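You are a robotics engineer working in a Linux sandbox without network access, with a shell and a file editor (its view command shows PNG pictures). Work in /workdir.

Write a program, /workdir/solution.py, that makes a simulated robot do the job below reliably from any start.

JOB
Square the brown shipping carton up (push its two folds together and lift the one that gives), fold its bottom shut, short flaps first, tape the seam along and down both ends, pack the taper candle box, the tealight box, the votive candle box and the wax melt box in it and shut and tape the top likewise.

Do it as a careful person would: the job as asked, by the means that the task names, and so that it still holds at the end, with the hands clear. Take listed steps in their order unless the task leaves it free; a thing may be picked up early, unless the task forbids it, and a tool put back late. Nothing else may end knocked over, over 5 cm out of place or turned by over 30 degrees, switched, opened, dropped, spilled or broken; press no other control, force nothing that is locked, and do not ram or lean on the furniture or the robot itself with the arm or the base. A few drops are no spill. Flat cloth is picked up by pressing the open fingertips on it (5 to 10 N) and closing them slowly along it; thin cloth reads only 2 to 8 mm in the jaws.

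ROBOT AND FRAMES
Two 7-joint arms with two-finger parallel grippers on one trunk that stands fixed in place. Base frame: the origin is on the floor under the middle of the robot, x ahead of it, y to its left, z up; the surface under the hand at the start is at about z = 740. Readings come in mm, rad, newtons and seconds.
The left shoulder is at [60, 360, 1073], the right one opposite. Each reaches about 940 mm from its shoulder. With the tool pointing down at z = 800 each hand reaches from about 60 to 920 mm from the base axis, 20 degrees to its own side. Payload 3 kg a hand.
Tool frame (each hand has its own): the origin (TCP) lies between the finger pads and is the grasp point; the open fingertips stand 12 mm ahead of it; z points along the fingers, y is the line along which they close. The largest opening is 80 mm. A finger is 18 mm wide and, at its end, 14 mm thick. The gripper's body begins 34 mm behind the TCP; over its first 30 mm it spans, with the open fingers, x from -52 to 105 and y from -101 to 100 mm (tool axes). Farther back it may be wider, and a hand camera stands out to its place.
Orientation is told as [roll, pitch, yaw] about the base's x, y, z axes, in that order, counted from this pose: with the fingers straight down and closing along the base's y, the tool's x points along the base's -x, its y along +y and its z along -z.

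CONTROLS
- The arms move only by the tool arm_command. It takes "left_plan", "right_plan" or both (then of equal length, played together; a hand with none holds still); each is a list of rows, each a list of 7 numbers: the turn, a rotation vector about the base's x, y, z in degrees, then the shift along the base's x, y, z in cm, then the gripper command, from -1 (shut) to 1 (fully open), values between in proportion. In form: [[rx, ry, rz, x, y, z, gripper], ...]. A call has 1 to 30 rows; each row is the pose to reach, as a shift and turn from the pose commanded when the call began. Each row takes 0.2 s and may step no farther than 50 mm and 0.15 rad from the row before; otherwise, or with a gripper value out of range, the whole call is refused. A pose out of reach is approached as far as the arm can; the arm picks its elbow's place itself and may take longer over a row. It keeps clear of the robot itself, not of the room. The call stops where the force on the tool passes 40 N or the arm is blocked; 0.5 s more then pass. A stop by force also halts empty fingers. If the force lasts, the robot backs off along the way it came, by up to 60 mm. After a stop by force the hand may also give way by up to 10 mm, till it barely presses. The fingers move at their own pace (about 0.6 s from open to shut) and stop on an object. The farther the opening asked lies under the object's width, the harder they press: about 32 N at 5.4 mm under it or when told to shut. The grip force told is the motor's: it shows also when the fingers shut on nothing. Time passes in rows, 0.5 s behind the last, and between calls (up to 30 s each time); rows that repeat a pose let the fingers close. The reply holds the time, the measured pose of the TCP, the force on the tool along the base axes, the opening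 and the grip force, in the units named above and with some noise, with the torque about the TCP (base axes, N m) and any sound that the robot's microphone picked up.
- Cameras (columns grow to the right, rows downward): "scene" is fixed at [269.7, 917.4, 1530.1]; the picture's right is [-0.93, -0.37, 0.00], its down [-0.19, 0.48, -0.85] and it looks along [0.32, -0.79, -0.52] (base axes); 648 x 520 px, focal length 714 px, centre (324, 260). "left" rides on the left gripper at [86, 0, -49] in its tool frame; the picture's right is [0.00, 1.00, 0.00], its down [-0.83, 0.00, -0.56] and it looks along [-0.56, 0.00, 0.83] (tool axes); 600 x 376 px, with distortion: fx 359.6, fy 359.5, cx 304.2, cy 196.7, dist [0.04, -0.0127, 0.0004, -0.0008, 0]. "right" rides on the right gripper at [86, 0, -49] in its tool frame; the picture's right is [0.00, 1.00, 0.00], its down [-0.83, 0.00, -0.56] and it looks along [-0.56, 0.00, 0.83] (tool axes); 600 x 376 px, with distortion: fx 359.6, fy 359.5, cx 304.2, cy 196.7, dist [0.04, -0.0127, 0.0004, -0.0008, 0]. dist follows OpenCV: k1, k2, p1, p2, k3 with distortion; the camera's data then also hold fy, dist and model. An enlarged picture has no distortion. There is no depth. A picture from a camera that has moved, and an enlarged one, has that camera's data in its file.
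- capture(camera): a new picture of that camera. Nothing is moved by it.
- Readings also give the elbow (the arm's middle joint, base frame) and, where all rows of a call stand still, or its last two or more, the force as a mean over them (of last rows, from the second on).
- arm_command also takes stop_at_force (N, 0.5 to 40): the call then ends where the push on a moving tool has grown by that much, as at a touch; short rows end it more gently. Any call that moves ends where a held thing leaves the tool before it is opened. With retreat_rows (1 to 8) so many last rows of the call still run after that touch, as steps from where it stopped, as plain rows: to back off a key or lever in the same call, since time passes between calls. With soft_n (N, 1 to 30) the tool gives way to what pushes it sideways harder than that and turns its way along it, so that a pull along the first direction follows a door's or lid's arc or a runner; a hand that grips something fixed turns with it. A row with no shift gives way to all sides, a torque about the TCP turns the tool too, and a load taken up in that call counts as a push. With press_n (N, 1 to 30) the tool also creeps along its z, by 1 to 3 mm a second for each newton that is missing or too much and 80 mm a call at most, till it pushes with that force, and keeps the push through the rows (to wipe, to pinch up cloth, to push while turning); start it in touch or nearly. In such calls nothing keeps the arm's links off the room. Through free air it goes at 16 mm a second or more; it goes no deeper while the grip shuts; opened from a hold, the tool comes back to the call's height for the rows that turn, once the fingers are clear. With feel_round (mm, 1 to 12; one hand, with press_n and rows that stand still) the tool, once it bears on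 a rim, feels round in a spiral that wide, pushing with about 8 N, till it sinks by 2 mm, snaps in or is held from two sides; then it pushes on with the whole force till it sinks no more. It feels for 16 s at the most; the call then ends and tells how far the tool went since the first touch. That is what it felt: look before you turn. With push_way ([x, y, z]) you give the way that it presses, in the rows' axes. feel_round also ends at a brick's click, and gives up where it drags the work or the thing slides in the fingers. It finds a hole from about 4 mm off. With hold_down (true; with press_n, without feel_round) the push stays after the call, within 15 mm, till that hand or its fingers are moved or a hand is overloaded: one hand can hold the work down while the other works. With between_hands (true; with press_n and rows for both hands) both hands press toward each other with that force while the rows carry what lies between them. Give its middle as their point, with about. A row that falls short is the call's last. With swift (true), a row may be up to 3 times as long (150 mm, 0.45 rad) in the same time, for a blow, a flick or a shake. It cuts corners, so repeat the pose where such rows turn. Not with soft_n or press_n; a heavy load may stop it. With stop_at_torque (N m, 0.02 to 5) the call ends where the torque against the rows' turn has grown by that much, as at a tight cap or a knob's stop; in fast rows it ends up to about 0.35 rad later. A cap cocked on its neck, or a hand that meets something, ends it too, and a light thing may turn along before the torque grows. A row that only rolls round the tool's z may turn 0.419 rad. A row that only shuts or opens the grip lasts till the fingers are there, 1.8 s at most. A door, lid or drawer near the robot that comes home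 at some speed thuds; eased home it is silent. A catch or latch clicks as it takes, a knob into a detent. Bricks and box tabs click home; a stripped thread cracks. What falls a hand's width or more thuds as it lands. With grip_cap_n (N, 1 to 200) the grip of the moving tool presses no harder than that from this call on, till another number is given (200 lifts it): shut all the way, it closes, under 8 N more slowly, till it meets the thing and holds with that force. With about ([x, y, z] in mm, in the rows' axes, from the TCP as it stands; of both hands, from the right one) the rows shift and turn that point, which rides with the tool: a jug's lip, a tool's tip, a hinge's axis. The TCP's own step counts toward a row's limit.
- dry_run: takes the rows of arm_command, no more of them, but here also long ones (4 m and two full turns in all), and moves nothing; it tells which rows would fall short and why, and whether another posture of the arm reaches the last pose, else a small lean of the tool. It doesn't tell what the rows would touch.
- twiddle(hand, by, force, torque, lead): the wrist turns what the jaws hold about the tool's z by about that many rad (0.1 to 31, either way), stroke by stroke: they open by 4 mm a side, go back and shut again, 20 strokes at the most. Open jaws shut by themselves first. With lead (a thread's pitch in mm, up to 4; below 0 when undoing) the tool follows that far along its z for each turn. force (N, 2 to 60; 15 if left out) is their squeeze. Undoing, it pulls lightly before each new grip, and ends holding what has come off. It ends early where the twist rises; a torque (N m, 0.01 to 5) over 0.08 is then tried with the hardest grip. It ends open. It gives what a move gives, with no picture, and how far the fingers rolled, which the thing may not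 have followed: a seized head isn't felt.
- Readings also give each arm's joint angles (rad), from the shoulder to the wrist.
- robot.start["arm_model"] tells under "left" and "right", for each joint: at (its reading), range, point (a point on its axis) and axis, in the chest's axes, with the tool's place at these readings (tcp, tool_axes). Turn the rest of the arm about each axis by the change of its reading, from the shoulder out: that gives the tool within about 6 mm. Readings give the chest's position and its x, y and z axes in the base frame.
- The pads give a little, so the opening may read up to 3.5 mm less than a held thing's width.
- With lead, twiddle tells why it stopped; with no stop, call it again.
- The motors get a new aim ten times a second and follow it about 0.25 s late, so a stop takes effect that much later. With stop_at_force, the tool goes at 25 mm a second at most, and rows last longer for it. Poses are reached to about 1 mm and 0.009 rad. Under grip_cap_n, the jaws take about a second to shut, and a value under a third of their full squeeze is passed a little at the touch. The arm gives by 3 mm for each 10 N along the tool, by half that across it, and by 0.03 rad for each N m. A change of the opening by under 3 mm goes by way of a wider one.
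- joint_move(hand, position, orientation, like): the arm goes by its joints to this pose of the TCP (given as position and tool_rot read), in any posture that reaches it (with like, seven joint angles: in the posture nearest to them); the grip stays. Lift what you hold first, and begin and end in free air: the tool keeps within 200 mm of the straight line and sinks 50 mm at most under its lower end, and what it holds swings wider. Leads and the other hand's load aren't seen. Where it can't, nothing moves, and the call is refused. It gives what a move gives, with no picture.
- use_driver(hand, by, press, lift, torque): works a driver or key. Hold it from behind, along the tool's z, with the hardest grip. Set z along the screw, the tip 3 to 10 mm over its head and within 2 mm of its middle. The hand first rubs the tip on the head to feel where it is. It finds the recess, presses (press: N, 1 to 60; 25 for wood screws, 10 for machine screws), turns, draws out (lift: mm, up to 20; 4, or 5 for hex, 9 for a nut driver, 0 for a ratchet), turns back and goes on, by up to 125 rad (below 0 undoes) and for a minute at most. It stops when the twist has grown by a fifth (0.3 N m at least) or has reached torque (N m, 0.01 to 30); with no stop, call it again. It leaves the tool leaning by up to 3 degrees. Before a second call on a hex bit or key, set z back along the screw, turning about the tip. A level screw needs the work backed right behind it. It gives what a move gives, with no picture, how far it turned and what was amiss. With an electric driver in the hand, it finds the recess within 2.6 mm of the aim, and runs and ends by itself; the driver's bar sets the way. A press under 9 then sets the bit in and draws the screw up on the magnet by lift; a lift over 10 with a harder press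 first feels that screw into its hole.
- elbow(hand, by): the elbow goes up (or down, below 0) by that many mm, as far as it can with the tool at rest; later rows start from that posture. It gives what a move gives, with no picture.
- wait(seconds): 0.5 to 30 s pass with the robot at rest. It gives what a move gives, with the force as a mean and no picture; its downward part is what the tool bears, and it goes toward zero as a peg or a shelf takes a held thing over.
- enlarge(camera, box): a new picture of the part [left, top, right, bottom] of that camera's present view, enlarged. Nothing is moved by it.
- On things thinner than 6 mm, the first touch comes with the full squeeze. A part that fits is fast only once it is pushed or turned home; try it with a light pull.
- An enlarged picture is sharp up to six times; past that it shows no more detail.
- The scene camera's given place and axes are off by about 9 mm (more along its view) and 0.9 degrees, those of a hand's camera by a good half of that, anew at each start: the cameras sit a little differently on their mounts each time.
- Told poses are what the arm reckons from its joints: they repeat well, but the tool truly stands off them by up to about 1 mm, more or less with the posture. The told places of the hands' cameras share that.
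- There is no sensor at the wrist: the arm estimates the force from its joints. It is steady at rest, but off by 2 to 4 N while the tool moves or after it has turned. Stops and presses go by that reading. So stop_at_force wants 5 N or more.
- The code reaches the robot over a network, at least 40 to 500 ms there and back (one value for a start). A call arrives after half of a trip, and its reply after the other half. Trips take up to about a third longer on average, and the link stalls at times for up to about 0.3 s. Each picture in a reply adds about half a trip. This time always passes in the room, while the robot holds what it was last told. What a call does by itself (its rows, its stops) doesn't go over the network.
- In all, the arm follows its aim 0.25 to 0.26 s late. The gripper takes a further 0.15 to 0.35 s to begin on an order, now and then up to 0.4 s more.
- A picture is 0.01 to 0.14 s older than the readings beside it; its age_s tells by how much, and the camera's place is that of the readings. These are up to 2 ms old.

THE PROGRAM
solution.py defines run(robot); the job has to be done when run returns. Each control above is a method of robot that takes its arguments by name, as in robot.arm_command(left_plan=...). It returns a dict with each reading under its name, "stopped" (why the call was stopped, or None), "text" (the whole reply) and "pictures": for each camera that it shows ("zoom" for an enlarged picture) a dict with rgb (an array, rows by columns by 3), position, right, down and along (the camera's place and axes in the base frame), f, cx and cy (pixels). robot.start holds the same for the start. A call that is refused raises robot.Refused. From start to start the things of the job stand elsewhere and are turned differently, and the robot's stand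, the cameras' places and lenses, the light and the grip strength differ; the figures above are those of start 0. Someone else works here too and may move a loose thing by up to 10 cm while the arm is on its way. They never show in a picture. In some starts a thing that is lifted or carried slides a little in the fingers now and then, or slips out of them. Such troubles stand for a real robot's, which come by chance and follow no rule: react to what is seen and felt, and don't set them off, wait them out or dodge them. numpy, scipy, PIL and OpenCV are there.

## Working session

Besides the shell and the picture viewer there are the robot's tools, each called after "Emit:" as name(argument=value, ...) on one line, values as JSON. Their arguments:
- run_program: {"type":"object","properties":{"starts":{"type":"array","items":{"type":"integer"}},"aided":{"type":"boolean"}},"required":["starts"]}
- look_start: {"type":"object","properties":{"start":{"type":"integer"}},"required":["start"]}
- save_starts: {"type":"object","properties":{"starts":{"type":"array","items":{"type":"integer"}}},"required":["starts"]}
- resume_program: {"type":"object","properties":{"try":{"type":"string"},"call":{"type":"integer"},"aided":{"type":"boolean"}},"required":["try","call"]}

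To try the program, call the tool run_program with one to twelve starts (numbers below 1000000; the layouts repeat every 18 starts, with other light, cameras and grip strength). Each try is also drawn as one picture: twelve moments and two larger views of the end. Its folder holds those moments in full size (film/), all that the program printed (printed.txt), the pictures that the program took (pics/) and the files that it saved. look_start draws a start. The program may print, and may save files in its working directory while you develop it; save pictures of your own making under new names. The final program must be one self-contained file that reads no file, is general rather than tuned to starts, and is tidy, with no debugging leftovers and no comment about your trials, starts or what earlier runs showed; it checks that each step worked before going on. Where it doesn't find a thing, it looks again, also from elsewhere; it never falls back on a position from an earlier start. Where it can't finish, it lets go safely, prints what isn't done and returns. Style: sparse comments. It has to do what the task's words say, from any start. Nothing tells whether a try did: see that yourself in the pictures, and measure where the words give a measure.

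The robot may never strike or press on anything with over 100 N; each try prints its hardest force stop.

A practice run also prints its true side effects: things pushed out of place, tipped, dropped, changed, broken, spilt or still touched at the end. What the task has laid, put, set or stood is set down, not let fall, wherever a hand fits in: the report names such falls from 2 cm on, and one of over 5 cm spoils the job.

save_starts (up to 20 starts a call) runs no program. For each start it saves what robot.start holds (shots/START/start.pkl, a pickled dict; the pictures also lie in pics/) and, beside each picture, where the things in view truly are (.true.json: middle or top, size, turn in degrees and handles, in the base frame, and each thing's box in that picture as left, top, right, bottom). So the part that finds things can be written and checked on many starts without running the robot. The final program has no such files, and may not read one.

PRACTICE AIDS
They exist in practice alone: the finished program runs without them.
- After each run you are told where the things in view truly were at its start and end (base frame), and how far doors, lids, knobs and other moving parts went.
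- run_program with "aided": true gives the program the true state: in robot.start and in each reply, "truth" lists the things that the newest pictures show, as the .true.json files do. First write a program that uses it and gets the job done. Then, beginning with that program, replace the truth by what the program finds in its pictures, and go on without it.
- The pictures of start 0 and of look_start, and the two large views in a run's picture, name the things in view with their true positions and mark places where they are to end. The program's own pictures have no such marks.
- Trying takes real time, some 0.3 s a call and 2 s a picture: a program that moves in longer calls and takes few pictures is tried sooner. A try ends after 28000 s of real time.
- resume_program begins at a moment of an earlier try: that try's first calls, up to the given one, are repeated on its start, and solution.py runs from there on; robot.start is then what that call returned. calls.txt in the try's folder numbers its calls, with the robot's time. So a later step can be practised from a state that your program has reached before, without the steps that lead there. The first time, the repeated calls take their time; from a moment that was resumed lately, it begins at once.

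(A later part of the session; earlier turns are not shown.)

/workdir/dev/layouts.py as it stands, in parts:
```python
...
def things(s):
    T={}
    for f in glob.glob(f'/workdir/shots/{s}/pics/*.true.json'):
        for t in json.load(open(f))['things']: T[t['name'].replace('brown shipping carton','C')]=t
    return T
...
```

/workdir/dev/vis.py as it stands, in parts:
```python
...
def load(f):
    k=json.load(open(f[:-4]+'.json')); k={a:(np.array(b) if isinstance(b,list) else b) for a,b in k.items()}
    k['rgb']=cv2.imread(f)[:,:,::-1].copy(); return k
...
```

View /workdir/v/m.png

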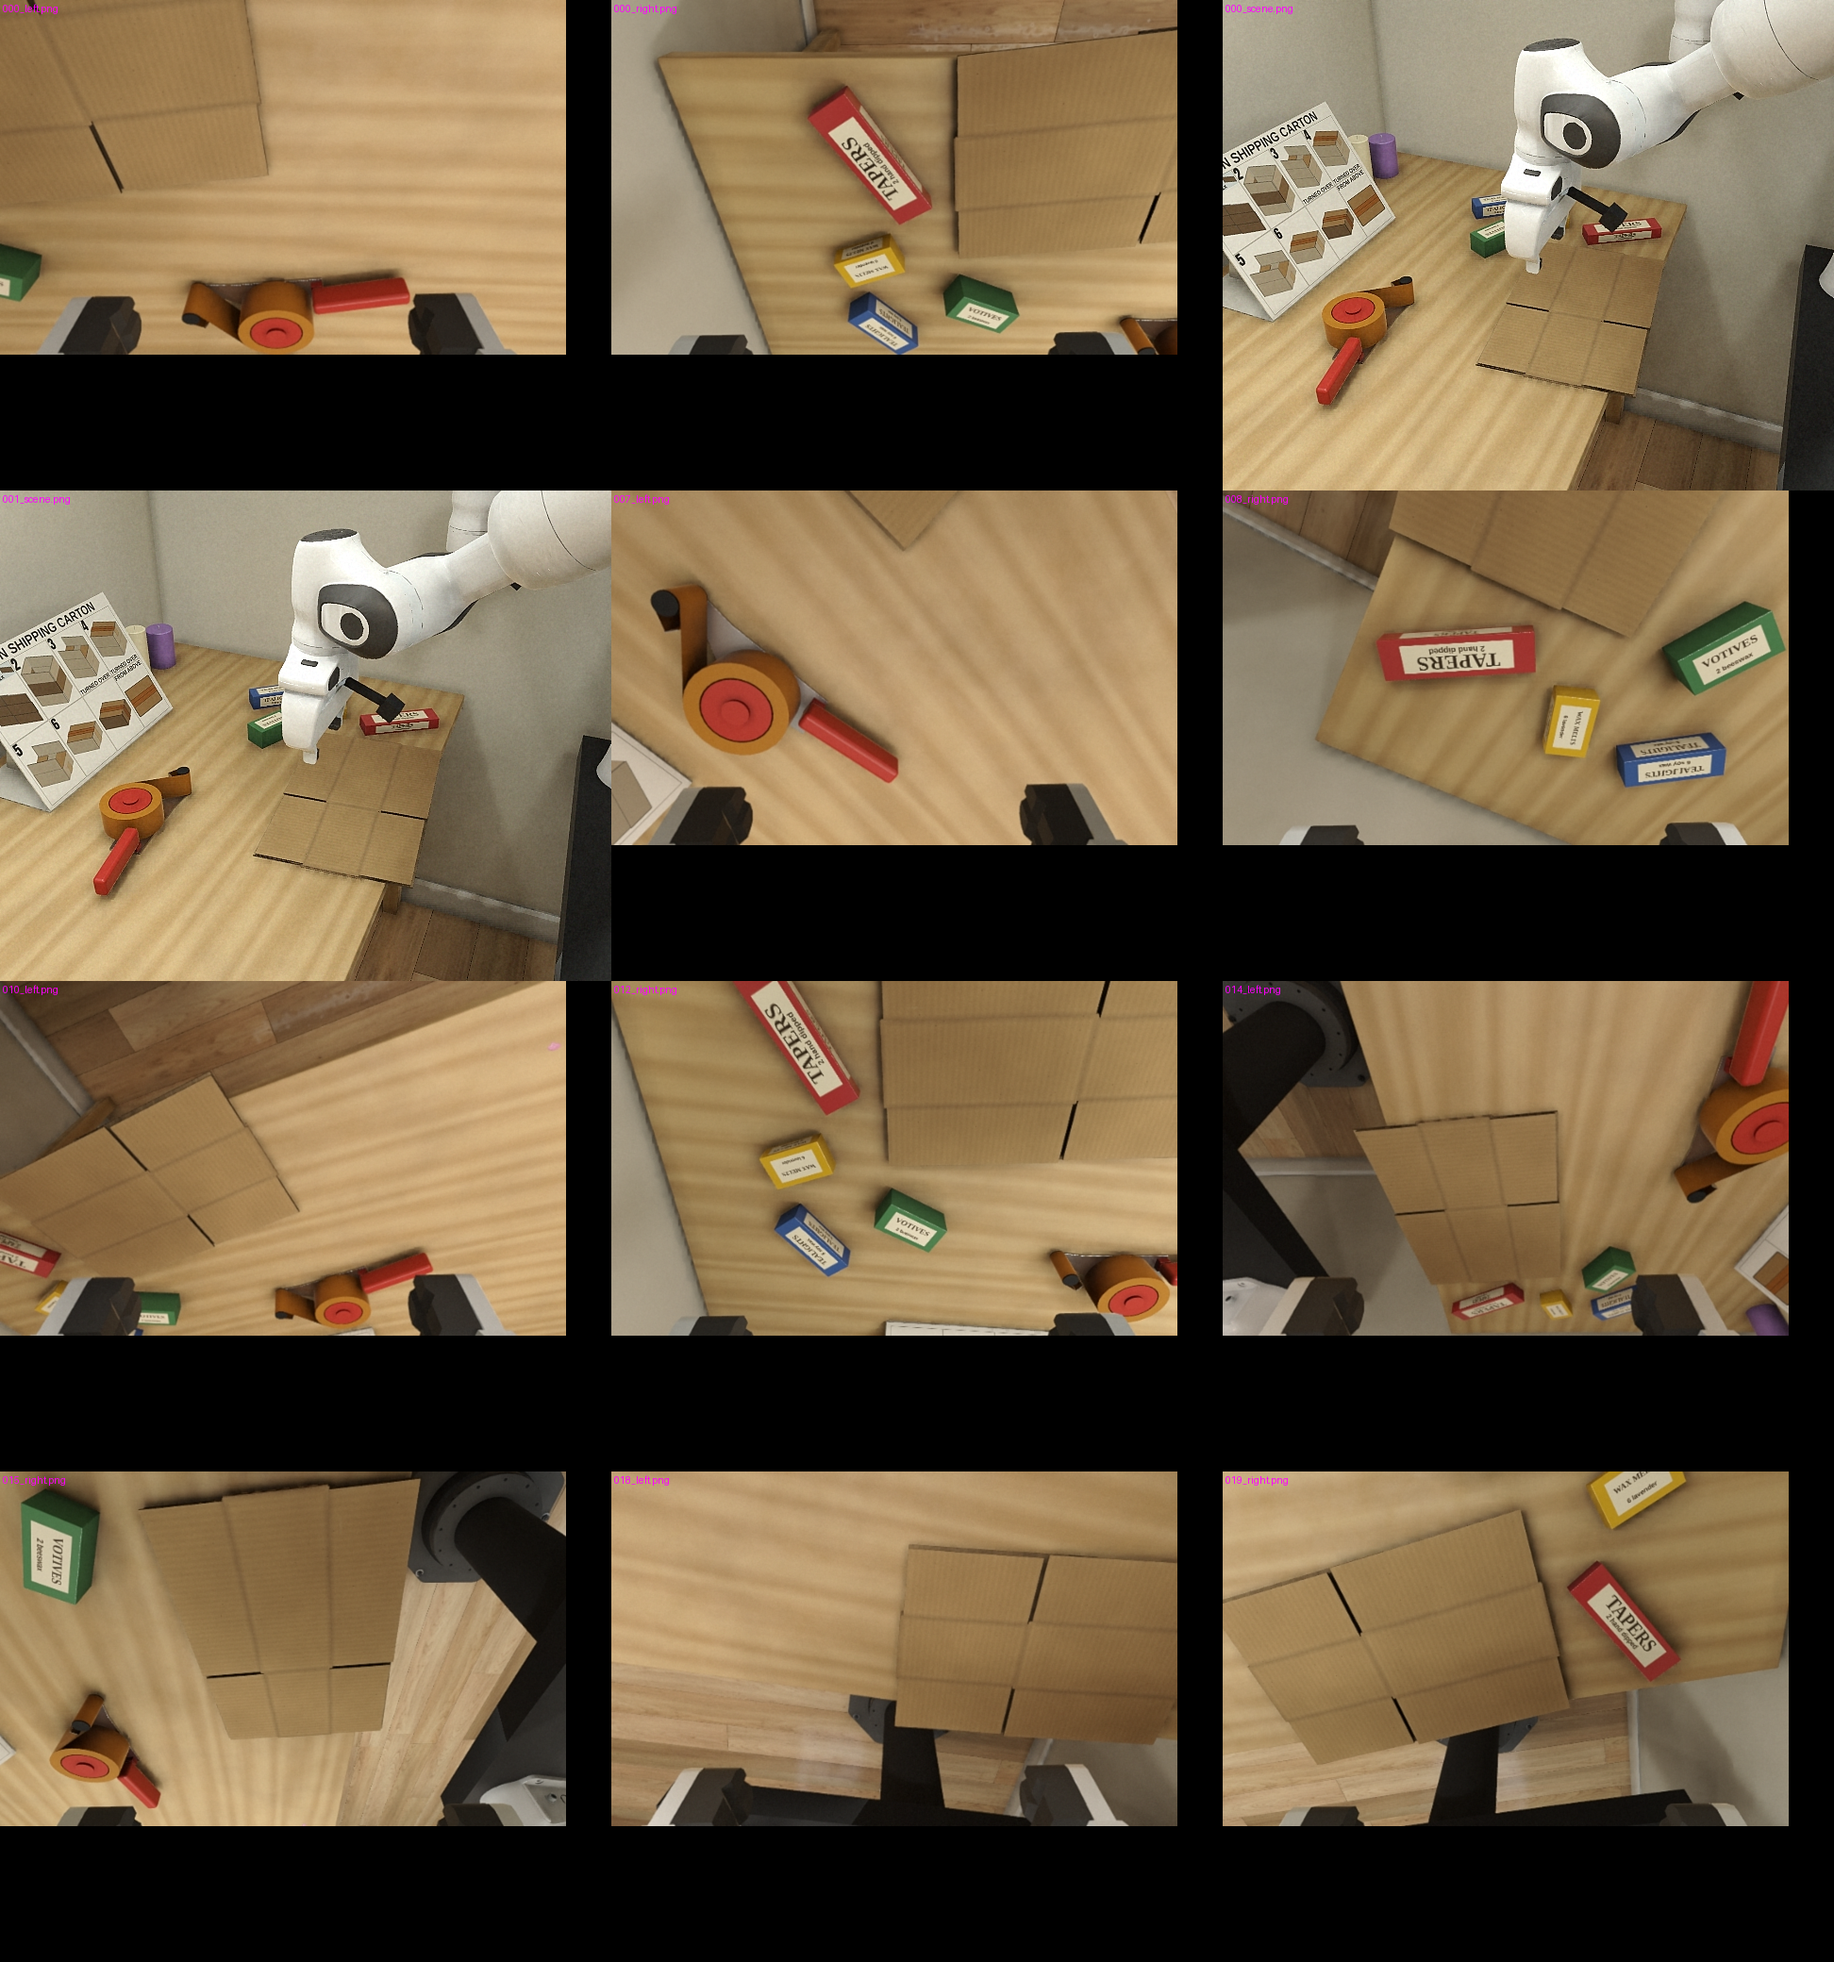

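```bash
cd /workdir && ls runs/04[2-9]*/*.pkl runs/05[0-3]*/*.pkl | sed 's/runs\///; s/_start4\/look//' | tr '\n' ' '; cat > dev/pk.py <<'E'
import pickle,sys,cv2,numpy as np
def ld(f): return pickle.load(open(f,'rb'))
def grid(ims,cols,scale=1,f='/workdir/v/m.png'):
    h=max(i.shape[0] for i in ims); w=max(i.shape[1] for i in ims)
    W=np.zeros((h*-(-len(ims)//cols),w*cols,3),np.uint8)
    for j,i in enumerate(ims):
        if i.ndim==2: i=np.dstack([i]*3)
        W[j//cols*h:j//cols*h+i.shape[0],j%cols*w:j%cols*w+i.shape[1]]=i
    if scale!=1: W=cv2.resize(W,None,fx=scale,fy=scale,interpolation=cv2.INTER_AREA if scale<1 else cv2.INTER_CUBIC)
    cv2.imwrite(f,W[:,:,::-1])
if __name__=='__main__':
    grid([p['rgb'] for f in sys.argv[3:] for p in ld(f)['pics'].values()],int(sys.argv[1]),float(sys.argv[2]))
E
```

```text
046_121_standing.pkl 046_128_.pkl 046_131_.pkl 046_136_.pkl 046_142_standing.pkl 046_147_.pkl 046_152_standing.pkl 046_155_gun.pkl 046_161_held.pkl 046_165_held.pkl 047_165_held.pkl 047_173_held.pkl 047_181_held.pkl 048_165_held.pkl 048_173_held.pkl 048_183_held.pkl 048_210_held.pkl 048_223_gun.pkl 048_229_standing.pkl 048_260_standing.pkl 049_262_.pkl 049_266_ends.pkl 049_271_box.pkl 050_266_standing.pkl 050_276_box.pkl 050_281_carry.pkl 050_289_standing.pkl 051_287_box.pkl 051_299_box.pkl 051_306_carry.pkl 051_314_standing.pkl 051_317_box.pkl 051_324_carry.pkl 051_332_standing.pkl 051_335_box.pkl 051_342_carry.pkl 051_351_standing.pkl 051_356_standing.pkl 052_370_standing.pkl 052_376_.pkl 052_379_.pkl 052_384_.pkl 052_390_standing.pkl 052_395_.pkl 052_400_standing.pkl 052_408_gun.pkl 052_414_held.pkl 052_418_held.pkl 052_431_held.pkl 052_440_held.pkl 052_471_held.pkl 052_493_standing.pkl 053_165_held.pkl 053_175_held.pkl 053_192_held.pkl 053_209_held.pkl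 053_226_held.pkl 053_248_tabs.pkl 
```

```bash
cd /workdir && r=runs; python3 dev/pk.py 4 0.75 $r/046_*/look_121* $r/046_*/look_142* $r/046_*/look_152* $r/048_*/look_229* $r/048_*/look_260* $r/051_*/look_351* $r/052_*/look_400*  $r/052_*/look_493* $r/053_*/look_248* $r/052_*/look_370*; ls runs/04[2-5]*/pics/*.png | sed 's/runs\///; s/_start4\/pics//' | tr '\n' ' '
```

```text
042/000_left.png 042/000_right.png 042/000_scene.png 042/002_scene.png 042/003_left.png 042/004_right.png 042/006_scene.png 042/007_left.png 042/008_right.png 042/009_scene.png 042/010_left.png 042/011_right.png 042/064_scene.png 042/065_left.png 042/066_right.png 042/067_scene.png 042/068_left.png 042/069_right.png 043/068_right.png 043/072_scene.png 043/073_left.png 043/074_right.png 043/077_scene.png 043/078_left.png 043/079_right.png 043/080_scene.png 043/081_left.png 043/082_right.png 044/069_right.png 044/073_scene.png 044/074_left.png 044/075_right.png 044/078_scene.png 044/079_left.png 044/080_right.png 044/081_scene.png 044/082_left.png 044/083_right.png 045/069_right.png 045/073_scene.png 045/074_left.png 045/075_right.png 045/078_scene.png 045/079_left.png 045/080_right.png 045/081_scene.png 045/082_left.png 045/083_right.png 045/109_scene.png 045/110_left.png 045/111_right.png 045/112_scene.png 045/113_left.png 045/114_right.png 045/130_scene.png 045/131_left.png 045/132_right.png 045/145_scene.png 045/146_left.png 045/147_right.png 045/154_scene.png 045/155_left.png 045/156_right.png 045/158_scene.png 045/159_left.png 045/160_right.png 045/169_scene.png 045/170_left.png 045/171_right.png 045/188_scene.png 045/189_left.png 045/190_right.png 045/191_scene.png 045/192_left.png 045/193_right.png 045/200_scene.png 045/201_left.png 045/202_right.png 045/205_scene.png 045/206_left.png 045/207_right.png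 045/208_scene.png 045/209_left.png 045/210_right.png 045/211_scene.png 045/212_left.png 045/213_right.png 
```

View /workdir/v/m.png

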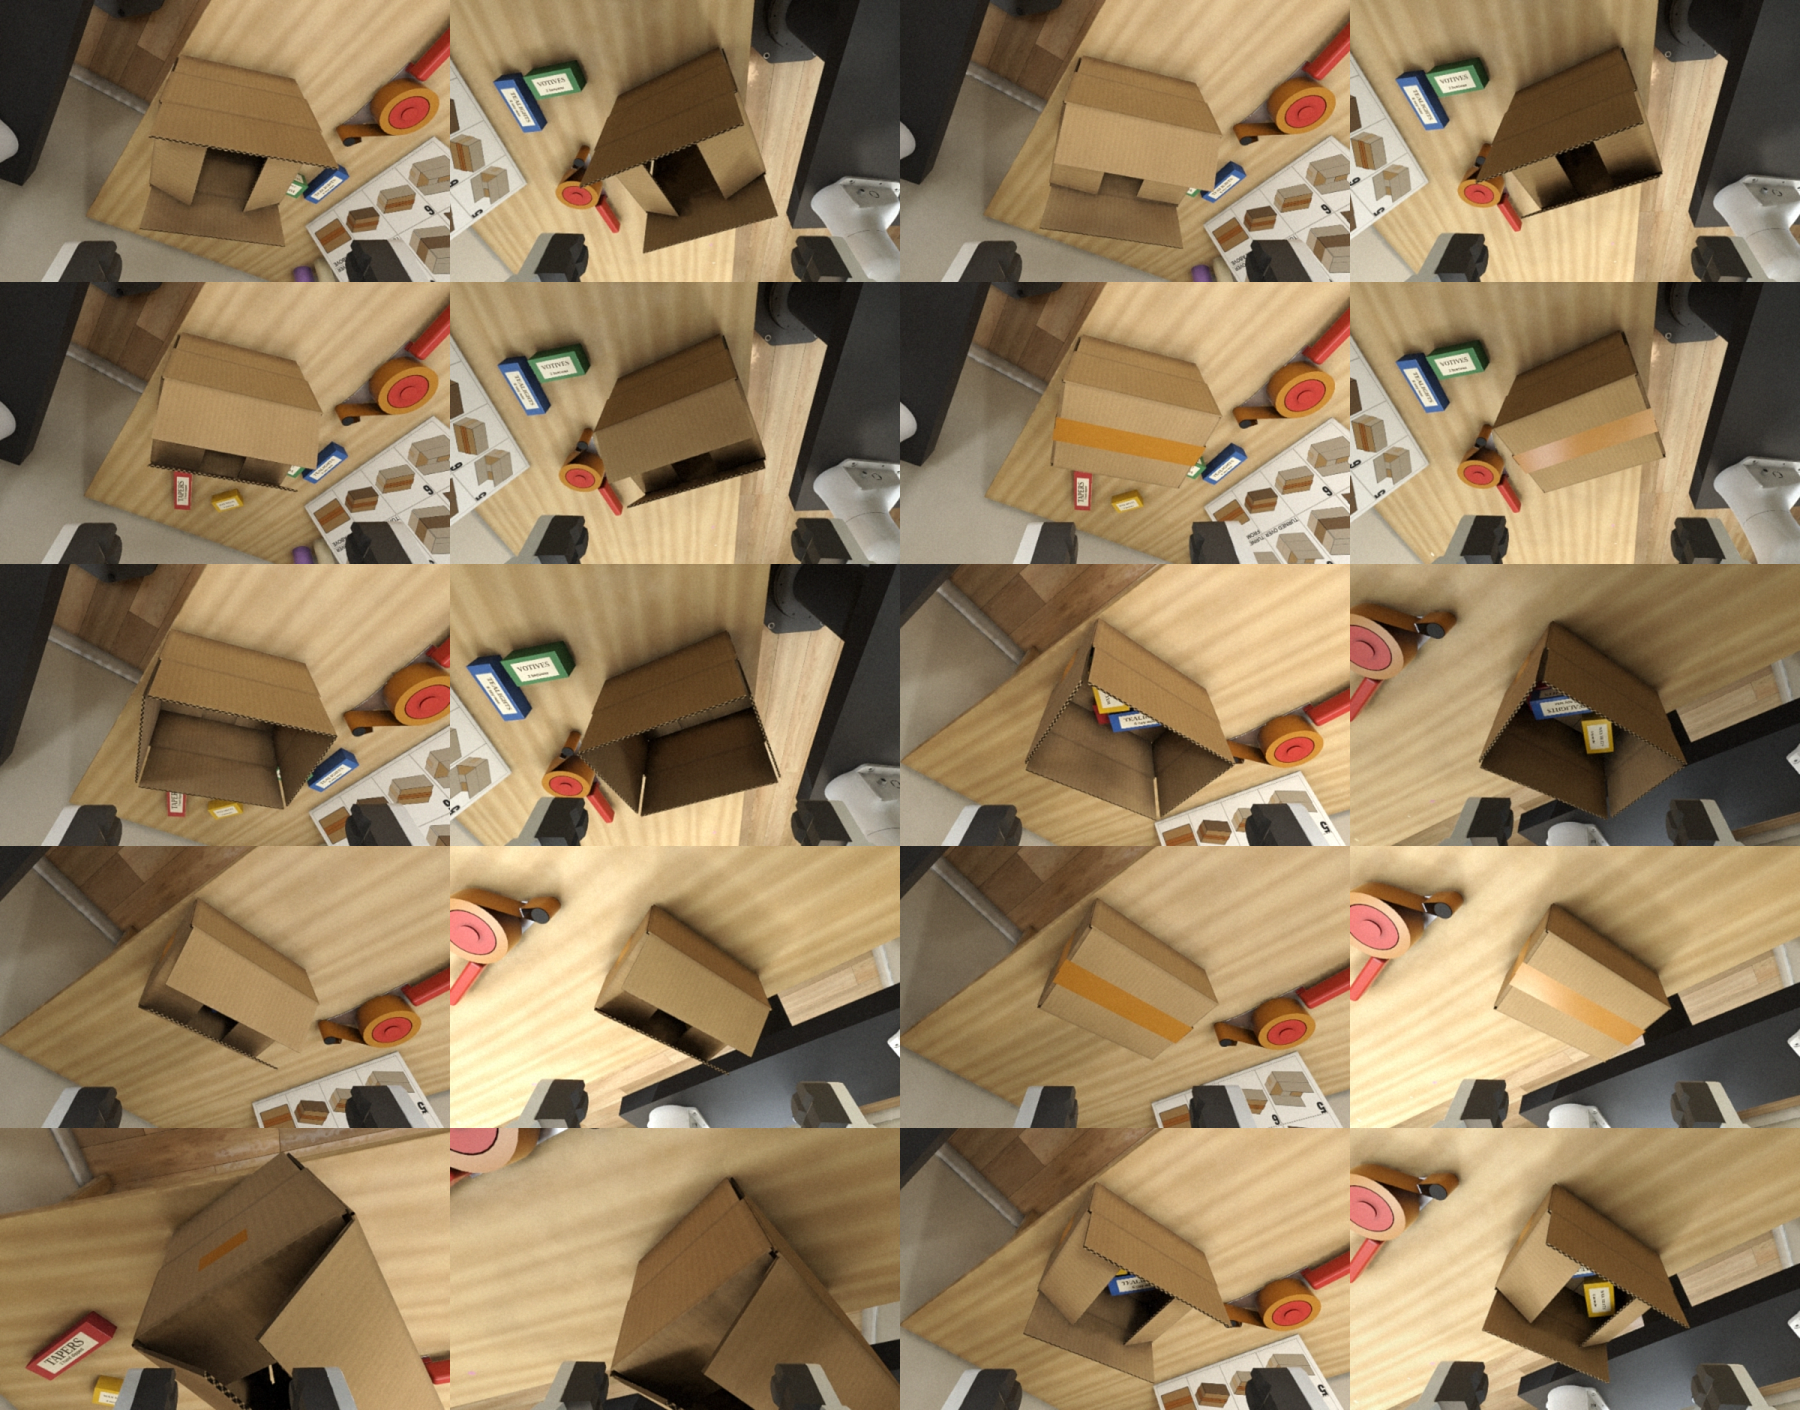

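```bash
cd /workdir && python3 - <<'E'
import sys; sys.path.insert(0,'dev')
from pk import *
d=ld('runs/052_start4/look_400_standing.pkl')
for n,t in d['truth'].items():
    if n in('C','C back wall','C left wall','C front top flap','C left top flap','C back top flap','red tape gun','C front bottom flap'): print({k:v for k,v in t.items() if k not in('box','name','boxes')},n)
print(list(d['truth']))
print({k:v for k,v in d['pics']['left'].items() if k!='rgb'})
from layouts import things
import collections
c=collections.Counter(n for s in range(18) for n in things(s) if not n.startswith('C')); print(c)
E
r=runs; python3 dev/pk.py 3 1 $r/046_*/look_155* $r/046_*/look_161*  $r/048_*/look_183*  $r/053_*/look_192* $r/050_*/look_281* $r/051_*/look_342*
```

```text
{'centre': [461.0, 107.0, 792.0], 'size': [240.0, 101.0, 4.0], 'yaw': 20.0, 'tilt': 90, 'foot_top_z': [742.0, 843.0]} C
{'centre': [471.0, 79.0, 874.0], 'handles': [[479.0, 56.0, 900.0]], 'moves': 'turns', 'axis': [0.94, 0.34, 0.0], 'pivot': [461.0, 107.0, 843.0], 'now': 43.6, 'shut_open': [90.0, 0.0]} C front top flap
{'centre': [510.0, -27.0, 873.0], 'handles': [[502.0, -4.0, 897.0]], 'moves': 'turns', 'axis': [-0.94, -0.34, 0.0], 'pivot': [521.0, -56.0, 843.0], 'now': 45.9, 'shut_open': [90.0, 0.0]} C back top flap
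{'centre': [417.0, -1.0, 841.0], 'handles': [[449.0, 11.0, 843.0]], 'moves': 'turns', 'axis': [-0.35, 0.94, 0.0], 'pivot': [376.0, -16.0, 839.0], 'now': 87.3, 'shut_open': [90.0, 0.0]} C left top flap
{'centre': [521.0, -56.0, 792.0], 'moves': 'turns', 'axis': [0.0, 0.0, -1.0], 'pivot': [633.0, -14.0, 792.0], 'now': 90.6, 'shut_open': [90.0, 0.0]} C back wall
{'centre': [376.0, -16.0, 792.0], 'moves': 'turns', 'axis': [0.0, 0.0, -1.0], 'pivot': [407.0, -95.0, 792.0], 'now': 89.4, 'shut_open': [90.0, 0.0]} C left wall
['C', 'tealight box', 'votive candle box', 'wax melt box', 'C front top flap', 'C back top flap', 'C right top flap', 'C left top flap', 'C back wall', 'C right wall', 'C left wall']
{'position': array([ 248.9,  195.1, 1179.5]), 'right': array([ 5.708e-01,  8.211e-01, -2.000e-04]), 'down': array([ 0.6439, -0.4474,  0.6207]), 'along': array([ 0.5096, -0.3544, -0.7841]), 'f': 359.6, 'cx': 304.2, 'cy': 196.7, 'fy': 359.5, 'dist': array([ 0.04  , -0.0127,  0.0004, -0.0008,  0.    ]), 'model': 'radial', 'age_s': 0.031}
Counter({'taper candle box': 18, 'tealight box': 18, 'votive candle box': 18, 'wax melt box': 18, 'red tape gun': 13, 'carton leaflet': 1})
```

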